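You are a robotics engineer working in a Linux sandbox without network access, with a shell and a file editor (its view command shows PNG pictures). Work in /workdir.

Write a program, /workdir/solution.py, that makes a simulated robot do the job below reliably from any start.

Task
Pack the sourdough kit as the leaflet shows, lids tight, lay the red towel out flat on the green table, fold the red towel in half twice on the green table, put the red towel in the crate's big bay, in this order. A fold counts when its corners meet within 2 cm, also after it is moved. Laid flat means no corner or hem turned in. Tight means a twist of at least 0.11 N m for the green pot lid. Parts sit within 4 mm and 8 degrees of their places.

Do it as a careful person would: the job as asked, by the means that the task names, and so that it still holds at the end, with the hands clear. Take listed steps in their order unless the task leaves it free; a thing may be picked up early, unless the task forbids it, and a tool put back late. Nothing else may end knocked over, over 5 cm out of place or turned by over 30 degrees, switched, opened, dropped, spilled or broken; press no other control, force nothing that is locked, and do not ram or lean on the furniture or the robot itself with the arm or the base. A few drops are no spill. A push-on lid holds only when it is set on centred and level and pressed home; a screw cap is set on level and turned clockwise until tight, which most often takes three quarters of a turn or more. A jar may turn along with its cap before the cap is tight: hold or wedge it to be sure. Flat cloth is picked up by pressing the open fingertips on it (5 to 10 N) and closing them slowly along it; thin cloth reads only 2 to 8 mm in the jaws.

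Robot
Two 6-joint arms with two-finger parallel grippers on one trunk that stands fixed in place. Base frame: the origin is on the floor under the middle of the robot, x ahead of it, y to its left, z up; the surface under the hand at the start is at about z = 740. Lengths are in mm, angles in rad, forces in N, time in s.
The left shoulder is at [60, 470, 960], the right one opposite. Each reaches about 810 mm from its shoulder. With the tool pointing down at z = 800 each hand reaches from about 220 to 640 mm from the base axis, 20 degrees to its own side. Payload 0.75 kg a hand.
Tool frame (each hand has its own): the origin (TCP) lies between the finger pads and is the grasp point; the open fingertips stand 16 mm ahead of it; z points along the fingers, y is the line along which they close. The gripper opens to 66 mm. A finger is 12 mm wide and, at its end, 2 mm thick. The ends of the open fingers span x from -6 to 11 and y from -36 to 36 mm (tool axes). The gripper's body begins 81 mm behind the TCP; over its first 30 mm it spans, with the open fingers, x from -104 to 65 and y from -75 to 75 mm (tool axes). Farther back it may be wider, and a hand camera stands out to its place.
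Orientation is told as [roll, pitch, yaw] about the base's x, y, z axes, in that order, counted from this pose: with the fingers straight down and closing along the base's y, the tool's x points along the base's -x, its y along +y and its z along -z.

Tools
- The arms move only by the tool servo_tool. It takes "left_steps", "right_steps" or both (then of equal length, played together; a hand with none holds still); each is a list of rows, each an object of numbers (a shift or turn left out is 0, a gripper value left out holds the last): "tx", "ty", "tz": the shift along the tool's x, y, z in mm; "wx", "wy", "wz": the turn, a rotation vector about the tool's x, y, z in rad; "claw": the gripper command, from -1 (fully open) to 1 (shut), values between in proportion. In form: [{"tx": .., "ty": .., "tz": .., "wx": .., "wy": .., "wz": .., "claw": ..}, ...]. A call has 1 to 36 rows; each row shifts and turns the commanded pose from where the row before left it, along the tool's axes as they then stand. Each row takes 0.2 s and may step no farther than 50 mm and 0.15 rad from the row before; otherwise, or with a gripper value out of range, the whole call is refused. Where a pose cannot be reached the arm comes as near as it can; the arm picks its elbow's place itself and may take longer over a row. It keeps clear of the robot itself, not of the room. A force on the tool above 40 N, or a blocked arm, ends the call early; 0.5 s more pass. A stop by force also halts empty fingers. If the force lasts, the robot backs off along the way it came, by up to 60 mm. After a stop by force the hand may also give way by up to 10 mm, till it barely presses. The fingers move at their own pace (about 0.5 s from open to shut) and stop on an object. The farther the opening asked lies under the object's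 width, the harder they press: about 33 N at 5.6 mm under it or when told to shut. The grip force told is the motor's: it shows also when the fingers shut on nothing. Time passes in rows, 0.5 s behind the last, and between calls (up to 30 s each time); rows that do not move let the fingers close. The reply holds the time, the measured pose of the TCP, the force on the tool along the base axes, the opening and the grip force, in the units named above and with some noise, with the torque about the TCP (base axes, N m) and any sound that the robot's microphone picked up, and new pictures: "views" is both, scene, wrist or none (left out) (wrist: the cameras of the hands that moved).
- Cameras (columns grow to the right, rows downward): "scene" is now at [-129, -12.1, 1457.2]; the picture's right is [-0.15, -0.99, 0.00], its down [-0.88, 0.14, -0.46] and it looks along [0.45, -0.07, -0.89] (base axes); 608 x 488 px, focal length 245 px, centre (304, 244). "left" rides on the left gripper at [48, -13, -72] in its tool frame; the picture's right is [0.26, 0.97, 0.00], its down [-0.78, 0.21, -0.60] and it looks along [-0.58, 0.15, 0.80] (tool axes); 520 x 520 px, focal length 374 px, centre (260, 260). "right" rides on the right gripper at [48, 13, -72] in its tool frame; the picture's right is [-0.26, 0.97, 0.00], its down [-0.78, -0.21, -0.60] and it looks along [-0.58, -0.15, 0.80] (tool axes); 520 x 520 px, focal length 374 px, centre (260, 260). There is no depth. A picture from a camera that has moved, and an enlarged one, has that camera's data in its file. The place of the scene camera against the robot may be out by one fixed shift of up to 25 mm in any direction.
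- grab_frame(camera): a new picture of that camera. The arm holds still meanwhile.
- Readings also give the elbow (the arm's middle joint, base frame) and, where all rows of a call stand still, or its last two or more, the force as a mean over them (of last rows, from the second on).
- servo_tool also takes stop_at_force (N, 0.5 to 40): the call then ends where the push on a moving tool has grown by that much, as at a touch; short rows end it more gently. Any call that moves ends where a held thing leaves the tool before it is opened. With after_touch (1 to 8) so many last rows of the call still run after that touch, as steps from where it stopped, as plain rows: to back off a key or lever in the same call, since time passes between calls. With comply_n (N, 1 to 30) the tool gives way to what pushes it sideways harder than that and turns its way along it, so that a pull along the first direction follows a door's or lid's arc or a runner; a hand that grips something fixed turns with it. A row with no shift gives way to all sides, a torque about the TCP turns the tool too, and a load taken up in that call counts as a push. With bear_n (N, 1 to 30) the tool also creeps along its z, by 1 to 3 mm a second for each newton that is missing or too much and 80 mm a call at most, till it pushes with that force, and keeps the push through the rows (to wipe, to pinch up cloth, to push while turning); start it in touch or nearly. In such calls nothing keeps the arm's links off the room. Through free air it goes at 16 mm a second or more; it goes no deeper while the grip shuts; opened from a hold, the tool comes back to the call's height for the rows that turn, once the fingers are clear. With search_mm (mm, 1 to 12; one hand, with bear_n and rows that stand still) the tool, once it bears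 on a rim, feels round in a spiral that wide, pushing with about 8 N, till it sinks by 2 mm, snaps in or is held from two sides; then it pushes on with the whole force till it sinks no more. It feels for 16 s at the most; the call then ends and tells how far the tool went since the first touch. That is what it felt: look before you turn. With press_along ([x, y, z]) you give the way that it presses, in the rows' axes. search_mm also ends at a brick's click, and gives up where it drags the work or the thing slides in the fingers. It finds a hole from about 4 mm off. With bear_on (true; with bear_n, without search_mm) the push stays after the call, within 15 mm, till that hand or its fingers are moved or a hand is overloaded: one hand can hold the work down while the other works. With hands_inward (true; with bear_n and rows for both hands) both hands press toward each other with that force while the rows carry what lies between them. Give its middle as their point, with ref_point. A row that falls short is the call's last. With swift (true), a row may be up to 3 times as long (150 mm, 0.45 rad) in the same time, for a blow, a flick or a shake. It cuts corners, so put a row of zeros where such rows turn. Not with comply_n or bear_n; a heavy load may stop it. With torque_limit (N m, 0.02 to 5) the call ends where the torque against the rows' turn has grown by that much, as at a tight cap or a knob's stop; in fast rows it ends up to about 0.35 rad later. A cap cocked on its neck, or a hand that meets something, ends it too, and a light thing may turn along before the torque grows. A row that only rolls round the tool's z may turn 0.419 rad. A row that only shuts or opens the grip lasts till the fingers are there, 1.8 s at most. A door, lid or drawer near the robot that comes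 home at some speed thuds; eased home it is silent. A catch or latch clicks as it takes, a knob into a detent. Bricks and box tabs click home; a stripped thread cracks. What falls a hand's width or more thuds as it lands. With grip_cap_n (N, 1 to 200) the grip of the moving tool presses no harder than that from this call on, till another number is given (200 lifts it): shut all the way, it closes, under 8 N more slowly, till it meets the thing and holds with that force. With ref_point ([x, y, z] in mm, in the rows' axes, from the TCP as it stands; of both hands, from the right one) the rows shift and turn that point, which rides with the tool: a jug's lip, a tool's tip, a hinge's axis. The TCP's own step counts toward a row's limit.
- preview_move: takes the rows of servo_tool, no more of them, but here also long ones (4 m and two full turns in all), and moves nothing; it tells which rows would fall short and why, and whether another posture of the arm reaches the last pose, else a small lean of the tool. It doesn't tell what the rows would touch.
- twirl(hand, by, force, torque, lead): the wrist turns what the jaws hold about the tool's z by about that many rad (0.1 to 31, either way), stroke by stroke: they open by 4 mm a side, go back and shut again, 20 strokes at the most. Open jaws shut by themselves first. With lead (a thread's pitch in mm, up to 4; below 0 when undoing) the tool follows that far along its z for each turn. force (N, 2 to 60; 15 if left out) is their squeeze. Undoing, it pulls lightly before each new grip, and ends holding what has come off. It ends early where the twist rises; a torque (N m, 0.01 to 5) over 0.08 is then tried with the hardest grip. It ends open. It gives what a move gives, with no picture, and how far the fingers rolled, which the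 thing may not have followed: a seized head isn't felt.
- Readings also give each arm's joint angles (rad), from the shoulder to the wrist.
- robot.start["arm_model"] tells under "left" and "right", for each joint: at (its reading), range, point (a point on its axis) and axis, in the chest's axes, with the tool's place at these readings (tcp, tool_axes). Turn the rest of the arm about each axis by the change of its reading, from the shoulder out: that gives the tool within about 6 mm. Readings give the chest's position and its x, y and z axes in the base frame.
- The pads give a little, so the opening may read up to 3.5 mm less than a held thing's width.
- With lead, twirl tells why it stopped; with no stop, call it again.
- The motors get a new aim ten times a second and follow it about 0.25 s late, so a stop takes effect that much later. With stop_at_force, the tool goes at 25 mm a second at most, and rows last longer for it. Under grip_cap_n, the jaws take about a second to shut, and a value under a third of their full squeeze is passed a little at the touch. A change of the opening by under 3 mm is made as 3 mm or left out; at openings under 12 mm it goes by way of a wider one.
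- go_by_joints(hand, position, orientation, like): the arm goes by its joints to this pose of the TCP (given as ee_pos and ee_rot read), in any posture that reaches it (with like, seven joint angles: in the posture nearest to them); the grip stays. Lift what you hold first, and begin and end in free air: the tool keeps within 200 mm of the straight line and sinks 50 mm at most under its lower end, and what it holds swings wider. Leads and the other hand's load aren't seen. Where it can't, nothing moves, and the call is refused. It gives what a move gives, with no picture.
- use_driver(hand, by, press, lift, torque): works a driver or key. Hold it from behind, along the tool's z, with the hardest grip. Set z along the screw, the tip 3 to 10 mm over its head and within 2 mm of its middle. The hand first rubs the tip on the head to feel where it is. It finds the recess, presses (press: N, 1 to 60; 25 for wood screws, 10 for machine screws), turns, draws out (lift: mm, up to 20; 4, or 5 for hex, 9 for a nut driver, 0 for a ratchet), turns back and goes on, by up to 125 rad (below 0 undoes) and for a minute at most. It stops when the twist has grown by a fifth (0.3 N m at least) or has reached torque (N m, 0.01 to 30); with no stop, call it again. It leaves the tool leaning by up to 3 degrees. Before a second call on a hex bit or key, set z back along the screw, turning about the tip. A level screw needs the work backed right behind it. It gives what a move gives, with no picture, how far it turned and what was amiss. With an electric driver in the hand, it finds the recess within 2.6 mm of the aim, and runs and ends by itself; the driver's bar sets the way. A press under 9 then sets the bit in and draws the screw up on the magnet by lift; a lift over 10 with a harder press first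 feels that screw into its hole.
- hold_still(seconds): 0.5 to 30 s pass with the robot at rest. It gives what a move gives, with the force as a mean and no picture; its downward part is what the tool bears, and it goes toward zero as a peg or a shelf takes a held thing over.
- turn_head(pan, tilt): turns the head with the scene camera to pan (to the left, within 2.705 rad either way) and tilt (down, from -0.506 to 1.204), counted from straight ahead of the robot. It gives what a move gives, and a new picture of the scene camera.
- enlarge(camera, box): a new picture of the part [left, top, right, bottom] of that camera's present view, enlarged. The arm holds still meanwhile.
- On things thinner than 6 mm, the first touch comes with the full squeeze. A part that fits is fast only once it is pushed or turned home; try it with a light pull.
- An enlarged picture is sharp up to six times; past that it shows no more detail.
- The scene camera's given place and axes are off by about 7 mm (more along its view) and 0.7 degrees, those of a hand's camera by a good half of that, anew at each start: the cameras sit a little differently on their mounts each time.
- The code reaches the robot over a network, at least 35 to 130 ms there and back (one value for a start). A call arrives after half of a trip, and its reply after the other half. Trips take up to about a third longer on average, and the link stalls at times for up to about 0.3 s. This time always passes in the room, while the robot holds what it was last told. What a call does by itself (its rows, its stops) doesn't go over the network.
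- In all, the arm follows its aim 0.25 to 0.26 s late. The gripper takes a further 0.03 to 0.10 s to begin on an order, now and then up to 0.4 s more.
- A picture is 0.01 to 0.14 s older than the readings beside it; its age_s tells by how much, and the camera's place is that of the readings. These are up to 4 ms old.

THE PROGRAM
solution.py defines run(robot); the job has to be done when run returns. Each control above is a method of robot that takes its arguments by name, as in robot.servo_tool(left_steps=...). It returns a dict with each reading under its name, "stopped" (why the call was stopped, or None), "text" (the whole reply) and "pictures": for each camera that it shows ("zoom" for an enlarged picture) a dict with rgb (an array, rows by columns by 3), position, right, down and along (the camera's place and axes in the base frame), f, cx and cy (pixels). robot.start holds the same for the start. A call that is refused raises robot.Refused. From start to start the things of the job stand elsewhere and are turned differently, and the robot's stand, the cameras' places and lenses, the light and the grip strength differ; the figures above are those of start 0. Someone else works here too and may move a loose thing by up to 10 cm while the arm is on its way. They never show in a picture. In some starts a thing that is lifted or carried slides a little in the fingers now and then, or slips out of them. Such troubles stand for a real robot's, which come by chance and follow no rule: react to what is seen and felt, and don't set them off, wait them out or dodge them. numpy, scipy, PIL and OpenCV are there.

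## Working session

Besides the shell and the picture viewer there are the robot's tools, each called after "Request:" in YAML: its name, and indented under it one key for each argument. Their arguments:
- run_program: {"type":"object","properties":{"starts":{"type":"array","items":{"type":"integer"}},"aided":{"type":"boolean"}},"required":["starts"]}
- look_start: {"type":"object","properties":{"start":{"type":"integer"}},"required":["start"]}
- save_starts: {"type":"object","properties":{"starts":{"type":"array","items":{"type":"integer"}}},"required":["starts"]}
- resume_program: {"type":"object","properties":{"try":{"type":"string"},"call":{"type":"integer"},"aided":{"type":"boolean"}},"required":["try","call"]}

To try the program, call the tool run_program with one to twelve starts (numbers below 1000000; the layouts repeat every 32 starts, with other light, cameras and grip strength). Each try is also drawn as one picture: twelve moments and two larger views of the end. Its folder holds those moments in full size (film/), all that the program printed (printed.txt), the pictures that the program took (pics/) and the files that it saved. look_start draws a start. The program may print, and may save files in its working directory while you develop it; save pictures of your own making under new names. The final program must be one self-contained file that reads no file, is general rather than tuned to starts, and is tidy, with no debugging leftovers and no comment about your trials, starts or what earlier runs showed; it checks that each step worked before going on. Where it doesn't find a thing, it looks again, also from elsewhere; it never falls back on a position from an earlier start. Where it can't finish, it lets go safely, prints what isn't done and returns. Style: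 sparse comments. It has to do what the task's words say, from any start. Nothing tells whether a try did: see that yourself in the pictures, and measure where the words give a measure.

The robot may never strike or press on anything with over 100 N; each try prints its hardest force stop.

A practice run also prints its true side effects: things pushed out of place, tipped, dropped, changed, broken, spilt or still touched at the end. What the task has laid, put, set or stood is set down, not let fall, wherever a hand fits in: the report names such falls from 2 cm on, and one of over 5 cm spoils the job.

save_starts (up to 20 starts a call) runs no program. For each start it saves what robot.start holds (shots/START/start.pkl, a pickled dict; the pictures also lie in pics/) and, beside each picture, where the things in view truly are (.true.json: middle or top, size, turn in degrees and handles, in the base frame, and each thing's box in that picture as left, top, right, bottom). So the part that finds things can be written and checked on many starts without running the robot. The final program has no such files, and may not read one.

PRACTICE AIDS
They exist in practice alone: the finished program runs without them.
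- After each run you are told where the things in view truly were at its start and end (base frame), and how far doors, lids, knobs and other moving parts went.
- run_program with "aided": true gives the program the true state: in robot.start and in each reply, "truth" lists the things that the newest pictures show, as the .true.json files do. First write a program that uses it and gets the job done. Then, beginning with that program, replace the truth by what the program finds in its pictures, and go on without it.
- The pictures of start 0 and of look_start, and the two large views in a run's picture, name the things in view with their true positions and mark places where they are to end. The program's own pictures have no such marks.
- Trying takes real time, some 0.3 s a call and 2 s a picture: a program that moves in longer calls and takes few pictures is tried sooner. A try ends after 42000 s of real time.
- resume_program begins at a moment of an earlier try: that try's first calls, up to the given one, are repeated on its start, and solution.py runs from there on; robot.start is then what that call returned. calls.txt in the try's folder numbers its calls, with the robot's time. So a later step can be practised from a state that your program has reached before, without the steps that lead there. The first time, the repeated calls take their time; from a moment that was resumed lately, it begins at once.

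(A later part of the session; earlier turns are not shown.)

```bash
cd /workdir && ls && wc -l src/*.py dev/*.py | tail -60 && cat src/10_geom.py src/20_view.py
```

```text
build.py
camerr.py
ck.py
dev
lay.py
mont.py
pics
runs
shots
solution.py
src
start0
strip.py
v
   248 src/50_scene.py
    71 src/55_plan.py
   419 src/60_kit.py
   390 src/70_towel.py
   390 dev/70_towel_021.py
    29 dev/an1.py
    40 dev/base0.py
    15 dev/col0.py
    11 dev/crate0.py
    68 dev/crate1.py
    87 dev/dbg.py
    17 dev/fin0.py
    17 dev/geo0.py
    14 dev/h1.py
    20 dev/h2.py
    33 dev/h3.py
    32 dev/kin0.py
    20 dev/lib.py
    66 dev/mock.py
    18 dev/plan_pic.py
    35 dev/replay.py
     1 dev/state.py
    21 dev/t1.py
    21 dev/t10.py
     5 dev/t11.py
    41 dev/t12.py
    38 dev/t13.py
    15 dev/t14.py
    13 dev/t15.py
     7 dev/t16.py
    11 dev/t17.py
     7 dev/t18.py
     7 dev/t19.py
    40 dev/t2.py
     9 dev/t20.py
     8 dev/t21.py
    14 dev/t22.py
    17 dev/t23.py
    15 dev/t24.py
     8 dev/t25.py
    28 dev/t3.py
    35 dev/t4.py
    10 dev/t5.py
    20 dev/t6.py
    13 dev/t7.py
     9 dev/t8.py
    18 dev/t9.py
    19 dev/tl.py
     5 dev/tm.py
    21 dev/vis0.py
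    13 dev/vv.py
     7 dev/x1.py
    25 dev/x2.py
    57 dev/x3.py
    26 dev/x4.py
    40 dev/x5.py
    23 dev/x6.py
    18 dev/x7.py
    78 dev/x8.py
  3563 total
"""Packs the sourdough kit, lays out and folds the red towel and puts it in the crate's bay."""
import collections
import contextlib
import itertools

import cv2
import numpy as np
from scipy import ndimage
from scipy.spatial import cKDTree
from scipy.spatial.transform import Rotation

TABLE = 740.0
DEG = np.pi / 180
X, Y, Z = np.eye(3)
norm = np.linalg.norm


class Trouble(Exception):
    """A step did not work."""


# ---------------------------------------------------------------- geometry

def first(option):
    return option[0]


def spin(vector):
    return cv2.Rodrigues(np.asarray(vector, float))[0]


def pose(p=(0, 0, 0), R=np.eye(3)):
    T = np.eye(4)
    T[:3, :3], T[:3, 3] = R, p
    return T


def standing(xy, yaw=0.0, z=TABLE):
    return pose([xy[0], xy[1], z], spin(yaw * Z))


def inverse(T):
    return pose(-T[:3, :3].T @ T[:3, 3], T[:3, :3].T)


def carry(T, points):
    return np.asarray(points, float) @ T[:3, :3].T + T[:3, 3]


def shifted(T, by):
    return pose(T[:3, 3] + by, T[:3, :3])


def nudged(T, twist):
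    return pose(T[:3, 3] + twist[:3], spin(twist[3:]) @ T[:3, :3])


def gap(A, B):
    return np.r_[B[:3, 3] - A[:3, 3], Rotation.from_matrix(B[:3, :3] @ A[:3, :3].T).as_rotvec()]


def unit(v):
    v = np.asarray(v, float)
    return v / (norm(v, axis=-1, keepdims=True) + 1e-12)


def wrap(angle):
    return (angle + np.pi) % (2 * np.pi) - np.pi


def bearing(v):
    return np.arctan2(v[1], v[0])


def heading(angle):
    return np.array([np.cos(angle), np.sin(angle), 0.0])


def tilt(T):
    return np.arccos(np.clip(T[2, 2], -1, 1))


def upright(T, p):
    return standing(p, bearing(T[:3, 0]), p[2])


def spread(*sigmas):
    """Covariance of a twist from three deviations in mm and three in degrees."""
    return np.diag((np.array(sigmas, float) * [1, 1, 1, DEG, DEG, DEG] + 1e-5) ** 2)


def downward(yaw, lean=0.0):
    """Tool axes with the fingers pointing down, leaning toward the bearing yaw."""
    return spin(yaw * Z) @ spin((np.pi - lean) * Y)
# ---------------------------------------------------------------- pictures

# Each tint is a stretch in the plane of log(R/G) and log(B/G), with a tolerance.
TINTS = {
    'table': ((-.22, -.13), (-.29, -.19), .10),
    'green': ((-.60, -.28), (-1.2, -.48), .19),
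    'yellow': ((.17, -.72), (.32, -1.9), .20),
    'blue': ((-.36, .24), (-.8, .55), .20),
    'purple': ((.22, .22), (.65, .65), .16),
    'red': ((.66, -.13), (1.7, -.3), .24),
    'wood': ((.12, -.24), (.30, -.60), .11),
    'grey': ((.01, -.07), (-.01, .06), .10),
}


class View:
    """A picture and the pose T of its camera."""

    def __init__(self, rgb, T, f, centre):
        self.T, self.f, self.centre = T, f, np.asarray(centre) - 0.5
        self.rgb = cv2.GaussianBlur(np.asarray(rgb, np.float32), (0, 0), 0.8)
        self.size = np.array(self.rgb.shape[1::-1])
        self.clear = np.ones(self.rgb.shape[:2], np.float32)
        logs = np.log(self.rgb + 6)
        self.chroma = logs[..., ::2] - logs[..., 1:2]
        usual = np.float32([-.255, -.155])
        table = self.chroma[::4, ::4].reshape(-1, 2)
        table = table[norm(table - usual, axis=1) < .16]
        if len(table) > 200:
            self.chroma -= np.median(table, 0) - usual
        self.maps = {}

    @property
    def eye(self):
        return self.T[:3, 3]

    def tint(self, name):
        if name not in self.maps:
            if name == 'white':
                self.maps[name] = self.tint('grey') * np.clip(self.rgb[..., 1] / 40 - 2, 0, 1)
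            else:
                a, b, tolerance = map(np.float32, TINTS[name])
                along = np.clip((self.chroma - a) @ (b - a) / ((b - a) @ (b - a)), 0, 1)
                off = norm(self.chroma - a - along[..., None] * (b - a), axis=2)
                self.maps[name] = np.clip(2 - 1.5 * off / tolerance, 0, 1)
        return self.maps[name]

    def project(self, points):
        d = (np.asarray(points) - self.eye) @ self.T[:3, :3]
        return d[..., :2] / np.maximum(d[..., 2:], 1) * self.f + self.centre

    def onto(self, pixels, z):
        d = (np.asarray(pixels) - self.centre) / self.f @ self.T[:3, :2].T + self.T[:3, 2]
        return self.eye + d * (z - self.eye[2]) / d[..., 2:]

    def sees(self, points):
        return sample(self.clear, self.project(points)) > 0.99


def sample(image, pixels):
    grid = np.asarray(pixels, np.float32)
    if not grid.size:
        return np.zeros(grid.shape[:-1] + image.shape[2:])
    values = cv2.remap(image, grid.reshape(-1, grid.shape[-2], 2), None, cv2.INTER_LINEAR)
    return values.reshape(grid.shape[:-1] + image.shape[2:])


def camera_pose(picture):
    axes = np.array([picture['right'], picture['down'], picture['along']], float).T
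    return pose(picture['position'], Rotation.from_matrix(axes).as_matrix())


def blobs(mask, least):
    """The connected patches of a mask, largest first."""
    count, labels, stats, _ = cv2.connectedComponentsWithStats(np.uint8(mask))
    order = sorted(range(1, count), key=lambda k: -stats[k, 4])
    return [labels == k for k in order if stats[k, 4] >= least]


# ---------------------------------------------------------------- shapes

def drum(radius, low, high):
    return np.array([-radius, -radius, low]), np.array([radius, radius, high]), True


def block(low, high):
    return np.array(low, float), np.array(high, float), False


def line(a, b, out, step):
    """Edge samples: each a point, the edge's direction and the way out of the coloured side."""
    a, b = np.array(a, float), np.array(b, float)
    count = int(np.clip(norm(b - a) / step, 1, 120))
    points = a + (np.arange(count)[:, None] + 0.5) / count * (b - a)
    return np.stack(np.broadcast_arrays(points, unit(b - a), out), 1)


def ring(centre, radius, step, outward=1.0, rise=0.0):
    angles = np.linspace(0, 2 * np.pi, int(2 * np.pi * radius / step) + 6, endpoint=False)
    radial = np.c_[np.cos(angles), np.sin(angles), 0 * angles]
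    return np.stack([centre + radius * radial, np.cross(Z, radial), outward * radial + rise * Z], 1)


def drum_outline(low, high, eye, step):
    radius, edges = high[0], []
    for z, side in ((low[2], -1), (high[2], 1)):
        rim = ring(z * Z, radius, step, 0.7, 0.7 * side)
        wall_shows = rim[:, 0, :2] @ eye[:2] > radius ** 2
        edges.append(rim[wall_shows != (side * (eye[2] - z) > 0)])
    if norm(eye[:2]) > radius:
        for side in (-1, 1):
            out = heading(bearing(eye) + side * np.arccos(radius / norm(eye[:2])))
            edges.append(line(radius * out + low[2] * Z, radius * out + high[2] * Z, out, step))
    return edges


def block_outline(low, high, eye, step):
    faces = [(k, side, bound[k]) for k in range(3) for side, bound in ((-1, low), (1, high))]
    edges = []
    for i, si, ci in faces:
        for j, sj, cj in faces:
            if i != j and si * (eye[i] - ci) > 0 >= sj * (eye[j] - cj):
                a, b, out = low.copy(), high.copy(), np.zeros(3)
                a[[i, j]] = b[[i, j]] = ci, cj
                out[[i, j]] = 0.7 * si, 0.7 * sj
                edges.append(line(a, b, out, step))
    return edges


class Thing:
    """A rigid thing made of drums and blocks; T is the pose of the middle of its foot."""

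    def __init__(self, name, tint, solids, rims=(), seat=None):
        self.name, self.tint, self.solids, self.rims, self.seat = name, tint, solids, rims, seat
        self.is_round = solids[0][2]
        self.radius = max(high[0] for _, high, _ in solids)
        self.width = 2 * max(high[1] for _, high, _ in solids)
        self.height = max([high[2] for _, high, _ in solids] + [centre[2] for centre, _ in rims])
        self.T = None

    @property
    def foot(self):
        return self.T[:3, 3]

    @property
    def middle(self):
        return carry(self.T, self.height / 2 * Z)

    @property
    def top(self):
        return max(carry(self.T, corners)[:, 2].max() for corners in self.corners())

    def corners(self):
        """For each solid, points that span it, in the thing's own frame."""
        for low, high, is_round in self.solids:
            plan = (ring(0 * Z, high[0], 12)[:, 0, :2] if is_round else
                    [(x, y) for x in np.linspace(low[0], high[0], 5) for y in (low[1], high[1])])
            yield np.array([[x, y, z] for x, y in plan for z in (low[2], high[2])])

    def cast(self, eye, points):
        """Where the rays from the eye first meet the thing; 1 is at the points."""
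        back = inverse(self.T)
        o = carry(back, eye)
        d = carry(back, points) - o + 1e-9
        nearest = np.full(len(d), np.inf)
        for low, high, is_round in self.solids:
            a, b = (low - o) / d, (high - o) / d
            near, far = np.minimum(a, b).max(1), np.maximum(a, b).min(1)
            if is_round:
                A, B = (d[:, :2] ** 2).sum(1), d[:, :2] @ o[:2]
                root = np.sqrt(np.maximum(B * B - A * (o[:2] @ o[:2] - high[0] ** 2), 0))
                near, far = np.maximum(near, (-B - root) / A), np.minimum(far, (root - B) / A)
            nearest = np.where((0 < near) & (near < far), np.minimum(nearest, near), nearest)
        return nearest

    def contour(self, eye, step):
        return np.vstack([edge for low, high, is_round in self.solids
                          for edge in (drum_outline if is_round else block_outline)(low, high, eye, step)])

    def markings(self, step):
        return [ring(np.array(centre, float), radius, step, -1.0) for centre, radius in self.rims]

    def outline(self, view):
        step = 4 * norm(view.eye - self.middle) / view.f
        contour = self.contour(carry(inverse(self.T), view.eye), step)
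        edges = np.vstack([contour] + self.markings(step)) @ self.T[:3, :3].T
        edges[:, 0] += self.foot
        meets = self.cast(view.eye, edges[:, 0] + 0.8 * edges[:, 2])
        return edges[np.where(np.arange(len(edges)) < len(contour), np.isinf(meets), meets > 0.999)]


class Crate(Thing):
    DECK, FLOOR = 23.0, 5.0
    HOLES = ((-78, -161, 27.3), (0, -161, 24.85), (78, -161, 22.4), (78, -95, 19.9), (-82, -95, 20.4))
    SLOT = np.array([0, -93.0, 0])
    BAY = np.array([0, 62.0, FLOOR])

    def __init__(self):
        solids = [block((-126, -195, 0), (126, -65, self.DECK)), block((-126, 190, 0), (126, 195, 36)),
                  block((-126, -65, 0), (-121, 195, 36)), block((121, -65, 0), (126, 195, 36))]
        super().__init__('crate', 'wood', solids, [((x, y, self.DECK), r) for x, y, r in self.HOLES])

    def contour(self, eye, step):
        edges = super().contour(eye, step)
        inside = (np.abs(edges[:, 0, :2]) < (125, 194)).all(1)
        edges[inside, 0, 2] = np.maximum(edges[inside, 0, 2], self.FLOOR)
        return edges

    def markings(self, step):
        slot = self.SLOT + self.DECK * Z
        sides = [line(slot + side * across - along, slot + side * across + along, -side * unit(across), step)
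                 for across, along in ((3.05 * Y, 40 * X), (41.3 * X, 2 * Y)) for side in (-1, 1)]
        return super().markings(step) + sides


class Table(Thing):
    def __init__(self):
        super().__init__('table', 'table', [block((-350, -600, -25), (350, 600, 0))])

    def contour(self, eye, step):
        edges = super().contour(eye, step)
        return edges[edges[:, 0, 2] > -0.1]


class Fingers(Thing):
    """The two wedges of a gripper, in its tool frame."""

    def __init__(self, opening):
        super().__init__('fingers', 'grey', [drum(1, 0, 1)])
        self.opening, self.T = opening, pose()

    def hulls(self, view, length):
        for side in (-1, 1):
            corners = np.array([[x, side * (self.opening / 2 + y), 15.7 - d] for d in (0, length)
                                for x in (8.4 + .196 * d, -1.6 - .353 * d) for y in (.095 * d, 1.65 + .445 * d)])
            yield corners[cv2.convexHull(np.float32(view.project(corners)), returnPoints=False)[:, 0]]

    def outline(self, view):
        edges = np.vstack([line(a, b, unit(np.cross(b - a, a - view.eye)), 0.8)
                           for hull in self.hulls(view, 30) for a, b in zip(hull, np.roll(hull, -1, 0))])
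        return edges[edges[:, 0, 2] > -6]

    def mask(self, view):
        for hull in self.hulls(view, 75):
            corners = np.int32(view.project(hull))
            cv2.fillConvexPoly(view.clear, corners, 0.0)
            cv2.polylines(view.clear, [corners], True, 0.0, 5)


# ---------------------------------------------------------------- fitting shapes to pictures

def trace(view, thing, others=()):
    """The thing's visible edge points, their pixels and their outward normals in the picture."""
    edges = thing.outline(view)
    edges = edges[view.sees(edges[:, 0])]
    for other in others:
        if other is not thing:
            behind = np.inf if other.tint == thing.tint else 1.0
            edges = edges[(other.cast(view.eye, edges[:, 0] + 1.5 * edges[:, 2] + 1.5 * Z) >= behind)
                          & (other.cast(view.eye, edges[:, 0] - edges[:, 2] + 1.5 * Z) >= 1.0)]
    pixels = view.project(edges[:, 0])
    normals = unit(view.project(edges[:, 0] + edges[:, 1]) - pixels)[:, ::-1] * (1, -1)
    outward = ((view.project(edges[:, 0] + edges[:, 2]) - pixels) * normals).sum(1)
    return edges[:, 0], pixels, normals * np.sign(outward)[:, None]


def probe(view, tint, pixels, normals, reach, any_edge=False):
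    """How far out along each normal the picture's edge lies, and how distinct it is (0 to 1)."""
    steps = np.arange(-reach - 3.5, reach + 3.6, 0.5)
    grid = pixels[:, None] + steps[:, None] * normals[:, None]
    beside = normals[:, None, ::-1] * (1.2, -1.2)
    rgb = (sample(view.rgb, grid + beside) + sample(view.rgb, grid - beside)) / 2
    member, clear = sample(view.tint(tint), grid), sample(view.clear, grid) > 0.99
    change = (rgb[:, 4:-8] - rgb[:, 8:-4]) / (rgb.mean((1, 2), keepdims=True) + 20)
    contrast = norm(change, axis=2)
    fitting = np.maximum(member[:, :-12] - member[:, 12:], 0)
    if tint in ('wood', 'white'):
        fitting = np.maximum(fitting, member[:, :-12] * np.minimum(change[..., 0] * 8, 1))
    if any_edge:
        fitting = np.maximum(fitting, np.minimum(5 * contrast, 0.7))
    fitting *= clear[:, :-12] & clear[:, 12:]
    before, middle, after = contrast[:, :-2], contrast[:, 1:-1], contrast[:, 2:]
    fitting = fitting[:, 1:-1] * (middle >= np.maximum(before, after))
    offsets = steps[7:-7] + (after - before) / np.maximum(8 * middle - 4 * before - 4 * after, 1e-3)
    best = np.arange(len(pixels)), (middle * fitting * np.exp(-0.5 * (steps[7:-7] / reach) ** 2)).argmax(1)
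    return np.clip(offsets[best], -reach, reach), fitting[best]


def match(view, traces, reach, width=3):
    """The shift of the traced outlines, within reach pixels, that best agrees with the tints."""
    span = np.arange(-(reach // width), reach // width + 1) * width
    shifts = np.stack(np.meshgrid(span, span), -1).reshape(-1, 1, 2)
    score, count = np.zeros(len(shifts)), 8
    for tint, (_, pixels, normals) in traces:
        if len(pixels):
            some = slice(None, None, 1 + len(pixels) // 120)
            at, out = pixels[some] + shifts, width * normals[some]
            inside, outside = sample(view.tint(tint), at - out), sample(view.tint(tint), at + out)
            if tint == 'wood':
                darker = sample(view.rgb, at + out)[..., 0] / (sample(view.rgb, at - out)[..., 0] + 1)
                outside = outside * np.clip(5 * darker - 3.7, 0, 1)
            score += (inside * (1 - outside) * sample(view.clear, at + out)).sum(1)
            count += at.shape[1]
    best = score.argmax()
    return score[best] / count, shifts[best, 0]


def slide(view, thing, poses, shifts):
    """Leaves the thing at the pose and shift whose outline lies best on the picture's edges."""
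    soft = cv2.GaussianBlur(np.log(view.rgb + 15), (0, 0), 2.5)
    slopes = [cv2.Sobel(soft, cv2.CV_32F, 1 - k, k) * view.clear[..., None] for k in (0, 1)]
    options = []
    for thing.T in poses:
        points, _, normals = (values[::3] for values in trace(view, thing))
        if len(points) > 8:
            pixels = view.project(points + shifts[:, None])
            across = norm(sum(sample(slopes[k], pixels) * normals[:, k, None] for k in (0, 1)), axis=2)
            scores = np.tanh(across / 0.5).mean(1) - 0.003 * norm(shifts, axis=1)
            options.append((scores.max(), shifted(thing.T, shifts[scores.argmax()])))
    thing.T = max(options, key=first, default=(0, thing.T))[1]


def aim(view, things, others, reach, rolls=(0,)):
    """Turns the camera so that the outlines of the things roughly cover them."""
    start, options = view.T, []
    for roll in rolls:
        view.T = start @ pose(R=spin(roll * DEG * Z))
        score, shift = match(view, [(thing.tint, trace(view, thing, others)) for thing in things], reach, 4)
        options.append((score, view.T @ pose(R=spin(np.array([shift[1], -shift[0], 0]) * 0.85 / view.f))))
    view.T = max(options, key=first)[1]


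def align(view, loose, others=(), camera=spread(0, 0, 0, 0, 0, 0), reaches=(6, 4, 2.5, 2), start=None, any_edge=False):
    """Moves the camera and the loose things ({thing: covariance}) till their edges meet the picture's.

    Returns the share of each thing's outline that was found, and the camera's new covariance."""
    bodies = [view] + list(loose)
    origins = [view.T if start is None else start] + [thing.T for thing in loose]
    prior = np.zeros((6 * len(bodies),) * 2)
    for k, covariance in enumerate([camera] + list(loose.values())):
        prior[6 * k:6 * k + 6, 6 * k:6 * k + 6] = np.linalg.inv(covariance)
    found, normal = dict.fromkeys(loose, 0.0), prior
    for reach in reaches:
        slopes, offsets, strengths = [], [], []
        for k, thing in enumerate(loose, 1):
            points, pixels, normals = trace(view, thing, others)
            if len(points) < 4:
                continue
            offset, strength = probe(view, thing.tint, pixels, normals, reach, any_edge)
            found[thing] = ((strength > 0.3) & (np.abs(offset) < 1.5)).sum() / (len(points) + 8)
            depth = (points - view.eye) @ view.T[:3, 2]
            pull = np.c_[view.f * normals, -((pixels - view.centre) * normals).sum(1)] / depth[:, None]
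            pull = pull @ view.T[:3, :3].T
            slope = np.zeros((len(points), len(prior)))
            slope[:, :6] = -np.c_[pull, np.cross(points - view.eye, pull)]
            slope[:, 6 * k:6 * k + 6] = np.c_[pull, np.cross(points - thing.foot, pull)]
            slopes.append(slope)
            offsets.append(offset)
            strengths.append(strength * (strength > 0.2))
        if not slopes:
            break
        slope, offset, strength = np.vstack(slopes), np.concatenate(offsets), np.concatenate(strengths)
        gone = np.concatenate([gap(origin, body.T) for origin, body in zip(origins, bodies)])
        step = np.zeros(len(prior))
        for scale in (1, 0.5, 0.35, 0.3):
            weight = strength / (1 + ((offset - slope @ step) / (scale * reach)) ** 2) ** 2
            normal = slope.T @ (weight[:, None] * slope) + prior
            step = np.linalg.solve(normal, slope.T @ (weight * offset) - prior @ gone)
        for body, twist in zip(bodies, step.reshape(-1, 6)):
            body.T = nudged(body.T, twist)
    return found, np.linalg.inv(normal)[:6, :6]
```

```bash
cd /workdir && cat src/30_kin.py src/40_rig.py
```

```text
# ---------------------------------------------------------------- arm geometry

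UPPER = np.array([59.4, 0, 300.0])
LINKS = (0 * Z, UPPER, 300 * Z, 0 * Z, 199.7 * Z, 0 * Z)
AXES = (Z, Y, Y, Z, Y, Z)
REACH = 602.0


def forward(shoulder, q):
    """The tool pose and its Jacobian."""
    p, R, joints = shoulder, np.eye(3), []
    for axis, link, angle in zip(AXES, LINKS, q):
        joints.append((p, R @ axis))
        R = R @ spin(axis * angle)
        p = p + R @ link
    return pose(p, R), np.array([np.r_[np.cross(axis, p - at), axis] for at, axis in joints]).T


def wrist(T):
    return carry(T, -LINKS[4])


def backward(shoulder, T):
    w = wrist(T) - shoulder
    a, b = norm(UPPER), norm(LINKS[2])
    d = min(norm(w), a + b - 0.01)
    rise = np.arccos((a * a + d * d - b * b) / (2 * a * d))
    bend = np.arccos((d * d - a * a - b * b) / (2 * a * b))
    crook = np.arctan2(UPPER[0], UPPER[2])
    q = [bearing(w), np.arctan2(norm(w[:2]), w[2]) - rise - crook, bend + crook]
    R = (spin(q[0] * Z) @ spin((q[1] + q[2]) * Y)).T @ T[:3, :3]
    return np.array(q + [bearing(R[:, 2]), np.arccos(np.clip(R[2, 2], -1, 1)), np.arctan2(R[2, 1], -R[2, 0])])


def weight_moments(q):
    """Roughly what each joint bears of the arm's weight, in N m."""
    T, J = forward(0 * Z, q)
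    hand = J[2] + np.cross(J[3:].T, -110 * T[:3, 2])[:, 2]
    upper, fore = (spin(q[1] * Y) @ UPPER)[0], 300 * np.sin(q[1] + q[2])
    return (-7 * hand + [0, 12 * upper + 4 * fore, 4 * fore, 0, 0, 0]) / 1000
# ---------------------------------------------------------------- the robot

OPEN = 66.0
TIP = np.array([3.4, 0, 15.7])
PAD = np.array([2.6, 0, 11.7])
FIXED = spread(0, 0, 0, 0, 0, 0)
STIFFNESS = np.array([345, 345, 345, 200, 200, 200]) * 1000.0
ROW_KEYS = ('tx', 'ty', 'tz', 'wx', 'wy', 'wz')


class Arm:
    """One arm. Poses are true ones: the errors of its readings are learnt from its camera."""

    def __init__(self, rig, side):
        self.rig, self.side = rig, side
        self.shoulder = np.array(rig.reply['arm_model'][side]['point'][1]) + np.round(rig.reply['chest position'])
        self.sign = np.sign(self.shoulder[1])
        self.errors = np.zeros(18)  # joint zeros, twist of the base, twist of the tool
        self.doubt = np.diag(np.r_[(DEG * np.array([1, .3, .4, 2.5, 2, 2.5])) ** 2,
                                   np.diag(spread(15, 15, 2, .15, .15, .1)), np.diag(spread(.8, .7, .5, .25, .3, .1))])
        self.mount = inverse(self.reading) @ camera_pose(rig.reply['pictures'][side])
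        self.slack = np.zeros(6)
        self.command = pose(self.compensated(self.angles)[:3, 3], downward(0))
        self.bias = np.zeros(6)
        self.aim = self.load = self.hold = None

    @property
    def reading(self):
        R = Rotation.from_euler('xyz', self.rig.reply[self.side + '_ee_rot']).as_matrix()
        return pose(self.rig.reply[self.side + '_ee_pos'], R @ downward(0))

    @property
    def angles(self):
        return backward(self.shoulder, self.reading)

    @property
    def width(self):
        return self.rig.reply[self.side + '_grip_width']

    @property
    def tool(self):
        return self.true(self.angles, self.errors)

    def frames(self, errors):
        return nudged(pose(self.shoulder), errors[6:12]), nudged(pose(), errors[12:])

    def true(self, q, errors):
        base, tool = self.frames(errors)
        return base @ forward(0 * Z, q + errors[:6])[0] @ tool

    def joints(self, T):
        base, tool = self.frames(self.errors)
        return backward(0 * Z, inverse(base) @ T @ inverse(tool)) - self.errors[:6]

    def strain(self, T):
        """0 where the arm reaches the pose with ease, 1 at its limits."""
        w = wrist(T) - self.shoulder - self.errors[6:9]
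        if norm(w) > REACH:
            return (norm(w) - REACH) / 40 + 1
        q = self.joints(T)
        return max(0, (norm(w) - REACH) / 40 + 1, (220 - norm(w[:2])) / 70, (0.55 - q[4]) / 0.33, (q[4] - 1.9) / 0.25,
                   (abs(q[5]) - 2.5) / 0.45, (abs(q[3]) - 2.4) / 0.5, (q[1] - 1.1) / 0.11)

    def radial(self, point):
        return bearing(point[:2] - self.shoulder[:2])

    def compensated(self, q):
        """The command under which the joints come to rest at q, given their sag and friction."""
        load = weight_moments(q)
        friction = np.array([4.0, 3.6 + 1.15 * abs(load[1]), 7.0, 2.2, 1.8, 5.0])
        return forward(self.shoulder, q + (friction * self.slack - 2.9 * load) / 1000)[0]

    def path(self, goal, speed=210.0, start=None, least=1):
        start = self.tool if start is None else start
        qa, qb = self.joints(start), self.joints(goal)
        a, b = start[:3, 3], goal[:3, 3]
        halfway = self.true((qa + qb) / 2, self.errors)
        turn = norm(gap(start, halfway)[3:]) + norm(gap(halfway, goal)[3:])
        count = int(np.ceil(max(norm(b - a) / (0.2 * speed), turn / 0.11, np.abs(qb - qa).max() / 0.2, least)))
        strides = np.ones(count) if count < 2 else np.r_[0.5, np.ones(count - 1), 0.6, 0.2]
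        return [pose(a + s * (b - a), self.true(qa + s * (qb - qa), self.errors)[:3, :3])
                for s in np.cumsum(strides) / strides.sum()]

    def row(self, command):
        step = gap(pose(), inverse(self.command) @ command)
        step /= max(1, norm(step[:3]) / 49.5, norm(step[3:]) / 0.149)
        self.command = self.command @ nudged(pose(), step)
        return dict(zip(ROW_KEYS, map(float, step)))

    def rows(self, path):
        rows, last = [], self.angles
        for T in path:
            q = self.joints(T)
            self.slack = np.clip(self.slack + (q - last) / 0.004, -1, 1)
            rows.append(self.row(nudged(self.compensated(q), self.bias)))
            last = q
        return rows

    def resync(self):
        self.command, self.bias = self.reading, np.zeros(6)

    def go(self, *goals, **options):
        return self.rig.go(*[{self: goal} for goal in goals], **options)

    def miss(self, goal, point=TIP):
        return carry(self.tool, point) - carry(goal, point)

    def nudge(self, by, point=TIP):
        """A small shift of a point of the tool. The wrist, whose joints stick least, makes most of it."""
        centre = wrist(self.command)
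        lever = carry(self.command, point) - centre
        turn = 0.7 * np.cross(lever, by * (1, 1, 0)) / (lever @ lever)
        command = pose(centre + by - np.cross(turn, lever), spin(turn) @ self.command[:3, :3]) @ pose(LINKS[4])
        self.act([self.row(command)])

    def lower(self, goal, point=TIP, stride=3.0, push=6.0, gate=None):
        """Sinks to the goal in short steered steps, or till the command is ahead by push; returns the height left.

        Down to the height gate it sinks slowly unless it is well centred."""
        lag, miss = 0.0, self.miss(goal, point)
        for _ in range(40):
            if miss[2] < 0.7 or lag > push:
                break
            down = min(stride, miss[2] + 0.5)
            if gate is not None and gate + 1 < miss[2] < gate + 7 and norm(miss[:2]) > 1.0:
                down = 1.2
            self.nudge(np.r_[-0.6 * np.clip(miss[:2], -4, 4), -down], point)
            height, miss = miss[2], self.miss(goal, point)
            lag = max(0.85 * lag + down - (height - miss[2]), 0)
            log('     lower', miss, '%.1f' % lag)  #DBG
        return miss[2]

    def pressing(self, force, start):
        """The command, past the pose start, under which the joints push straight down."""
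        q = self.joints(start)
        return self.true(q - force * forward(0 * Z, q)[1][2] / STIFFNESS, self.errors)

    def press(self, force, start):
        return self.rig.follow({self: self.path(self.pressing(force, start), 80, self.aim)}, touching=True)

    def roll(self, angle, step=0.14, **options):
        """Turns the last joint alone."""
        count = int(np.ceil(abs(angle) / step))
        self.command = self.command @ pose(R=spin(angle * Z))
        return self.act([{'wz': float(angle / count)}] * count, **options)

    def grip(self, opening, steps=1, **options):
        claws = 1 - 2 * np.linspace(self.width, opening, steps + 1)[1:] / OPEN
        return self.act([{'claw': float(np.clip(claw, -1, 1))} for claw in claws], **options)

    def check_load(self):
        if self.load and self.width < max(self.load.width - 12, 0.8):
            part, self.load = self.load, None
            raise Trouble(f'the {part.name} slipped out of the fingers')

    def act(self, rows, **options):
        reply = self.rig.call('servo_tool', **{self.side + '_steps': rows}, **options)
        if 'bear_n' in options or reply['stopped']:
            self.resync()
        return reply

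    def picture(self):
        """What the hand's camera sees, placed in the tool frame."""
        shot = self.rig.call('grab_frame', camera=self.side)['pictures'][self.side]
        return View(shot['rgb'], self.mount, shot['f'], (shot['cx'], shot['cy']))

    def find_mount(self, views):
        """Places the camera by the outline of the open fingers, against the brightest of all the backgrounds."""
        view = View(np.max([view.rgb for view in views], 0), self.mount, views[0].f, views[0].centre + 0.5)
        fingers = Fingers(self.width)
        slide(view, fingers, [pose()], np.array(list(itertools.product(range(-12, 13), repeat=3))))
        view.T, fingers.T = inverse(fingers.T) @ view.T, pose()
        align(view, {fingers: FIXED}, (), spread(5, 4, 5, .3, .3, .3), (4, 3, 2, 2), self.mount, any_edge=True)
        log('  mount', self.side, '%.2f' % align(view, {fingers: FIXED}, reaches=(2,), any_edge=True)[0][fingers], tw(gap(self.mount, view.T)))  #DBG
        self.mount = view.T

    def camera_model(self):
        """The camera's pose, and how it changes with the errors."""
        q = self.angles
        T = self.true(q, self.errors) @ self.mount
        return T, np.array([gap(T, self.true(q, self.errors + 1e-5 * e) @ self.mount) for e in np.eye(18)]).T * 1e5


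class Rig:
    """The robot: both arms and the scene camera."""

    def __init__(self, robot):
        self.robot, self.reply = robot, robot.start
        self.left, self.right = Arm(self, 'left'), Arm(self, 'right')
        self.arms = self.left, self.right
        self.head, self.sounds = None, ''

    def call(self, name, **arguments):
        reply = getattr(self.robot, name)(**arguments)
        record(name, arguments, reply)  #DBG
        self.sounds += str(reply.get('heard', ''))
        if 'left_ee_pos' in reply:
            self.reply = reply
        return reply

    def follow(self, paths, rest=0, touching=False, **options):
        """Plays the paths together; tells whether they ran to their end."""
        count = max(map(len, paths.values())) + rest
        for arm, path in paths.items():
            arm.aim = path[-1]
        rows = {arm: arm.rows(path + path[-1:] * (count - len(path))) for arm, path in paths.items()}
        for at in range(0, count, 36):
            reply = self.call('servo_tool', **{arm.side + '_steps': rows[arm][at:at + 36] for arm in paths},
                              **options)
            if reply['stopped'] or any('out of reach' in key for key in reply):
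                for arm in paths:
                    arm.resync()
                return False
        if not touching:
            for arm in paths:
                arm.bias = gap(arm.compensated(arm.angles), arm.command)
        return True

    def go(self, *legs, speed=210.0, **options):
        """Moves the arms in step through the legs, each of which gives a pose for every arm that moves."""
        paths = {arm: [arm.tool] for arm in legs[0]}
        for leg in legs:
            count = max(len(arm.path(goal, speed, paths[arm][-1])) for arm, goal in leg.items())
            for arm, goal in leg.items():
                paths[arm] += arm.path(goal, speed, paths[arm][-1], max(count - 2, 1))
        return self.follow({arm: path[1:] for arm, path in paths.items()}, **options)

    def park(self, arms=None):
        paths = {}
        for arm in arms or self.arms:
            goal = pose([290, arm.sign * 620, 1000], downward(0))
            if norm(gap(arm.tool, goal)[:3]) > 40:
                raised = shifted(arm.tool, max(900 - arm.tool[2, 3], 0) * Z)
                paths[arm] = arm.path(raised) + arm.path(goal, start=raised)
        if paths:
            self.follow(paths)

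    def face(self, pan, tilt):
        self.call('turn_head', pan=pan, tilt=tilt)
        self.call('hold_still', seconds=0.5)
        shot = self.call('grab_frame', camera='scene')['pictures']['scene']
        self.head = View(shot['rgb'], camera_pose(shot), shot['f'], (shot['cx'], shot['cy']))

    def overview(self, points, f):
        """An enlarged scene picture of focal length f, tiled so as to cover the points."""
        size = self.head.size
        pixels = np.clip(self.head.project(points), 0, size)
        tile = size * self.head.f / f
        counts = np.minimum(np.ceil(np.ptp(pixels, axis=0) / tile - 0.02), size // tile).astype(int)
        corner = np.clip((pixels.min(0) + pixels.max(0) - counts * tile) / 2, 0, size - counts * tile)
        shots = [[self.call('enlarge', camera='scene', box=np.r_[corner + tile * (i, j), corner + tile * (i + 1, j + 1)]
                            .tolist())['pictures']['zoom'] for i in range(counts[0])] for j in range(counts[1])]
        shot = shots[0][0]
        return View(np.vstack([np.hstack([shot['rgb'] for shot in row]) for row in shots]),
                    self.head.T, shot['f'], (shot['cx'], shot['cy']))
```

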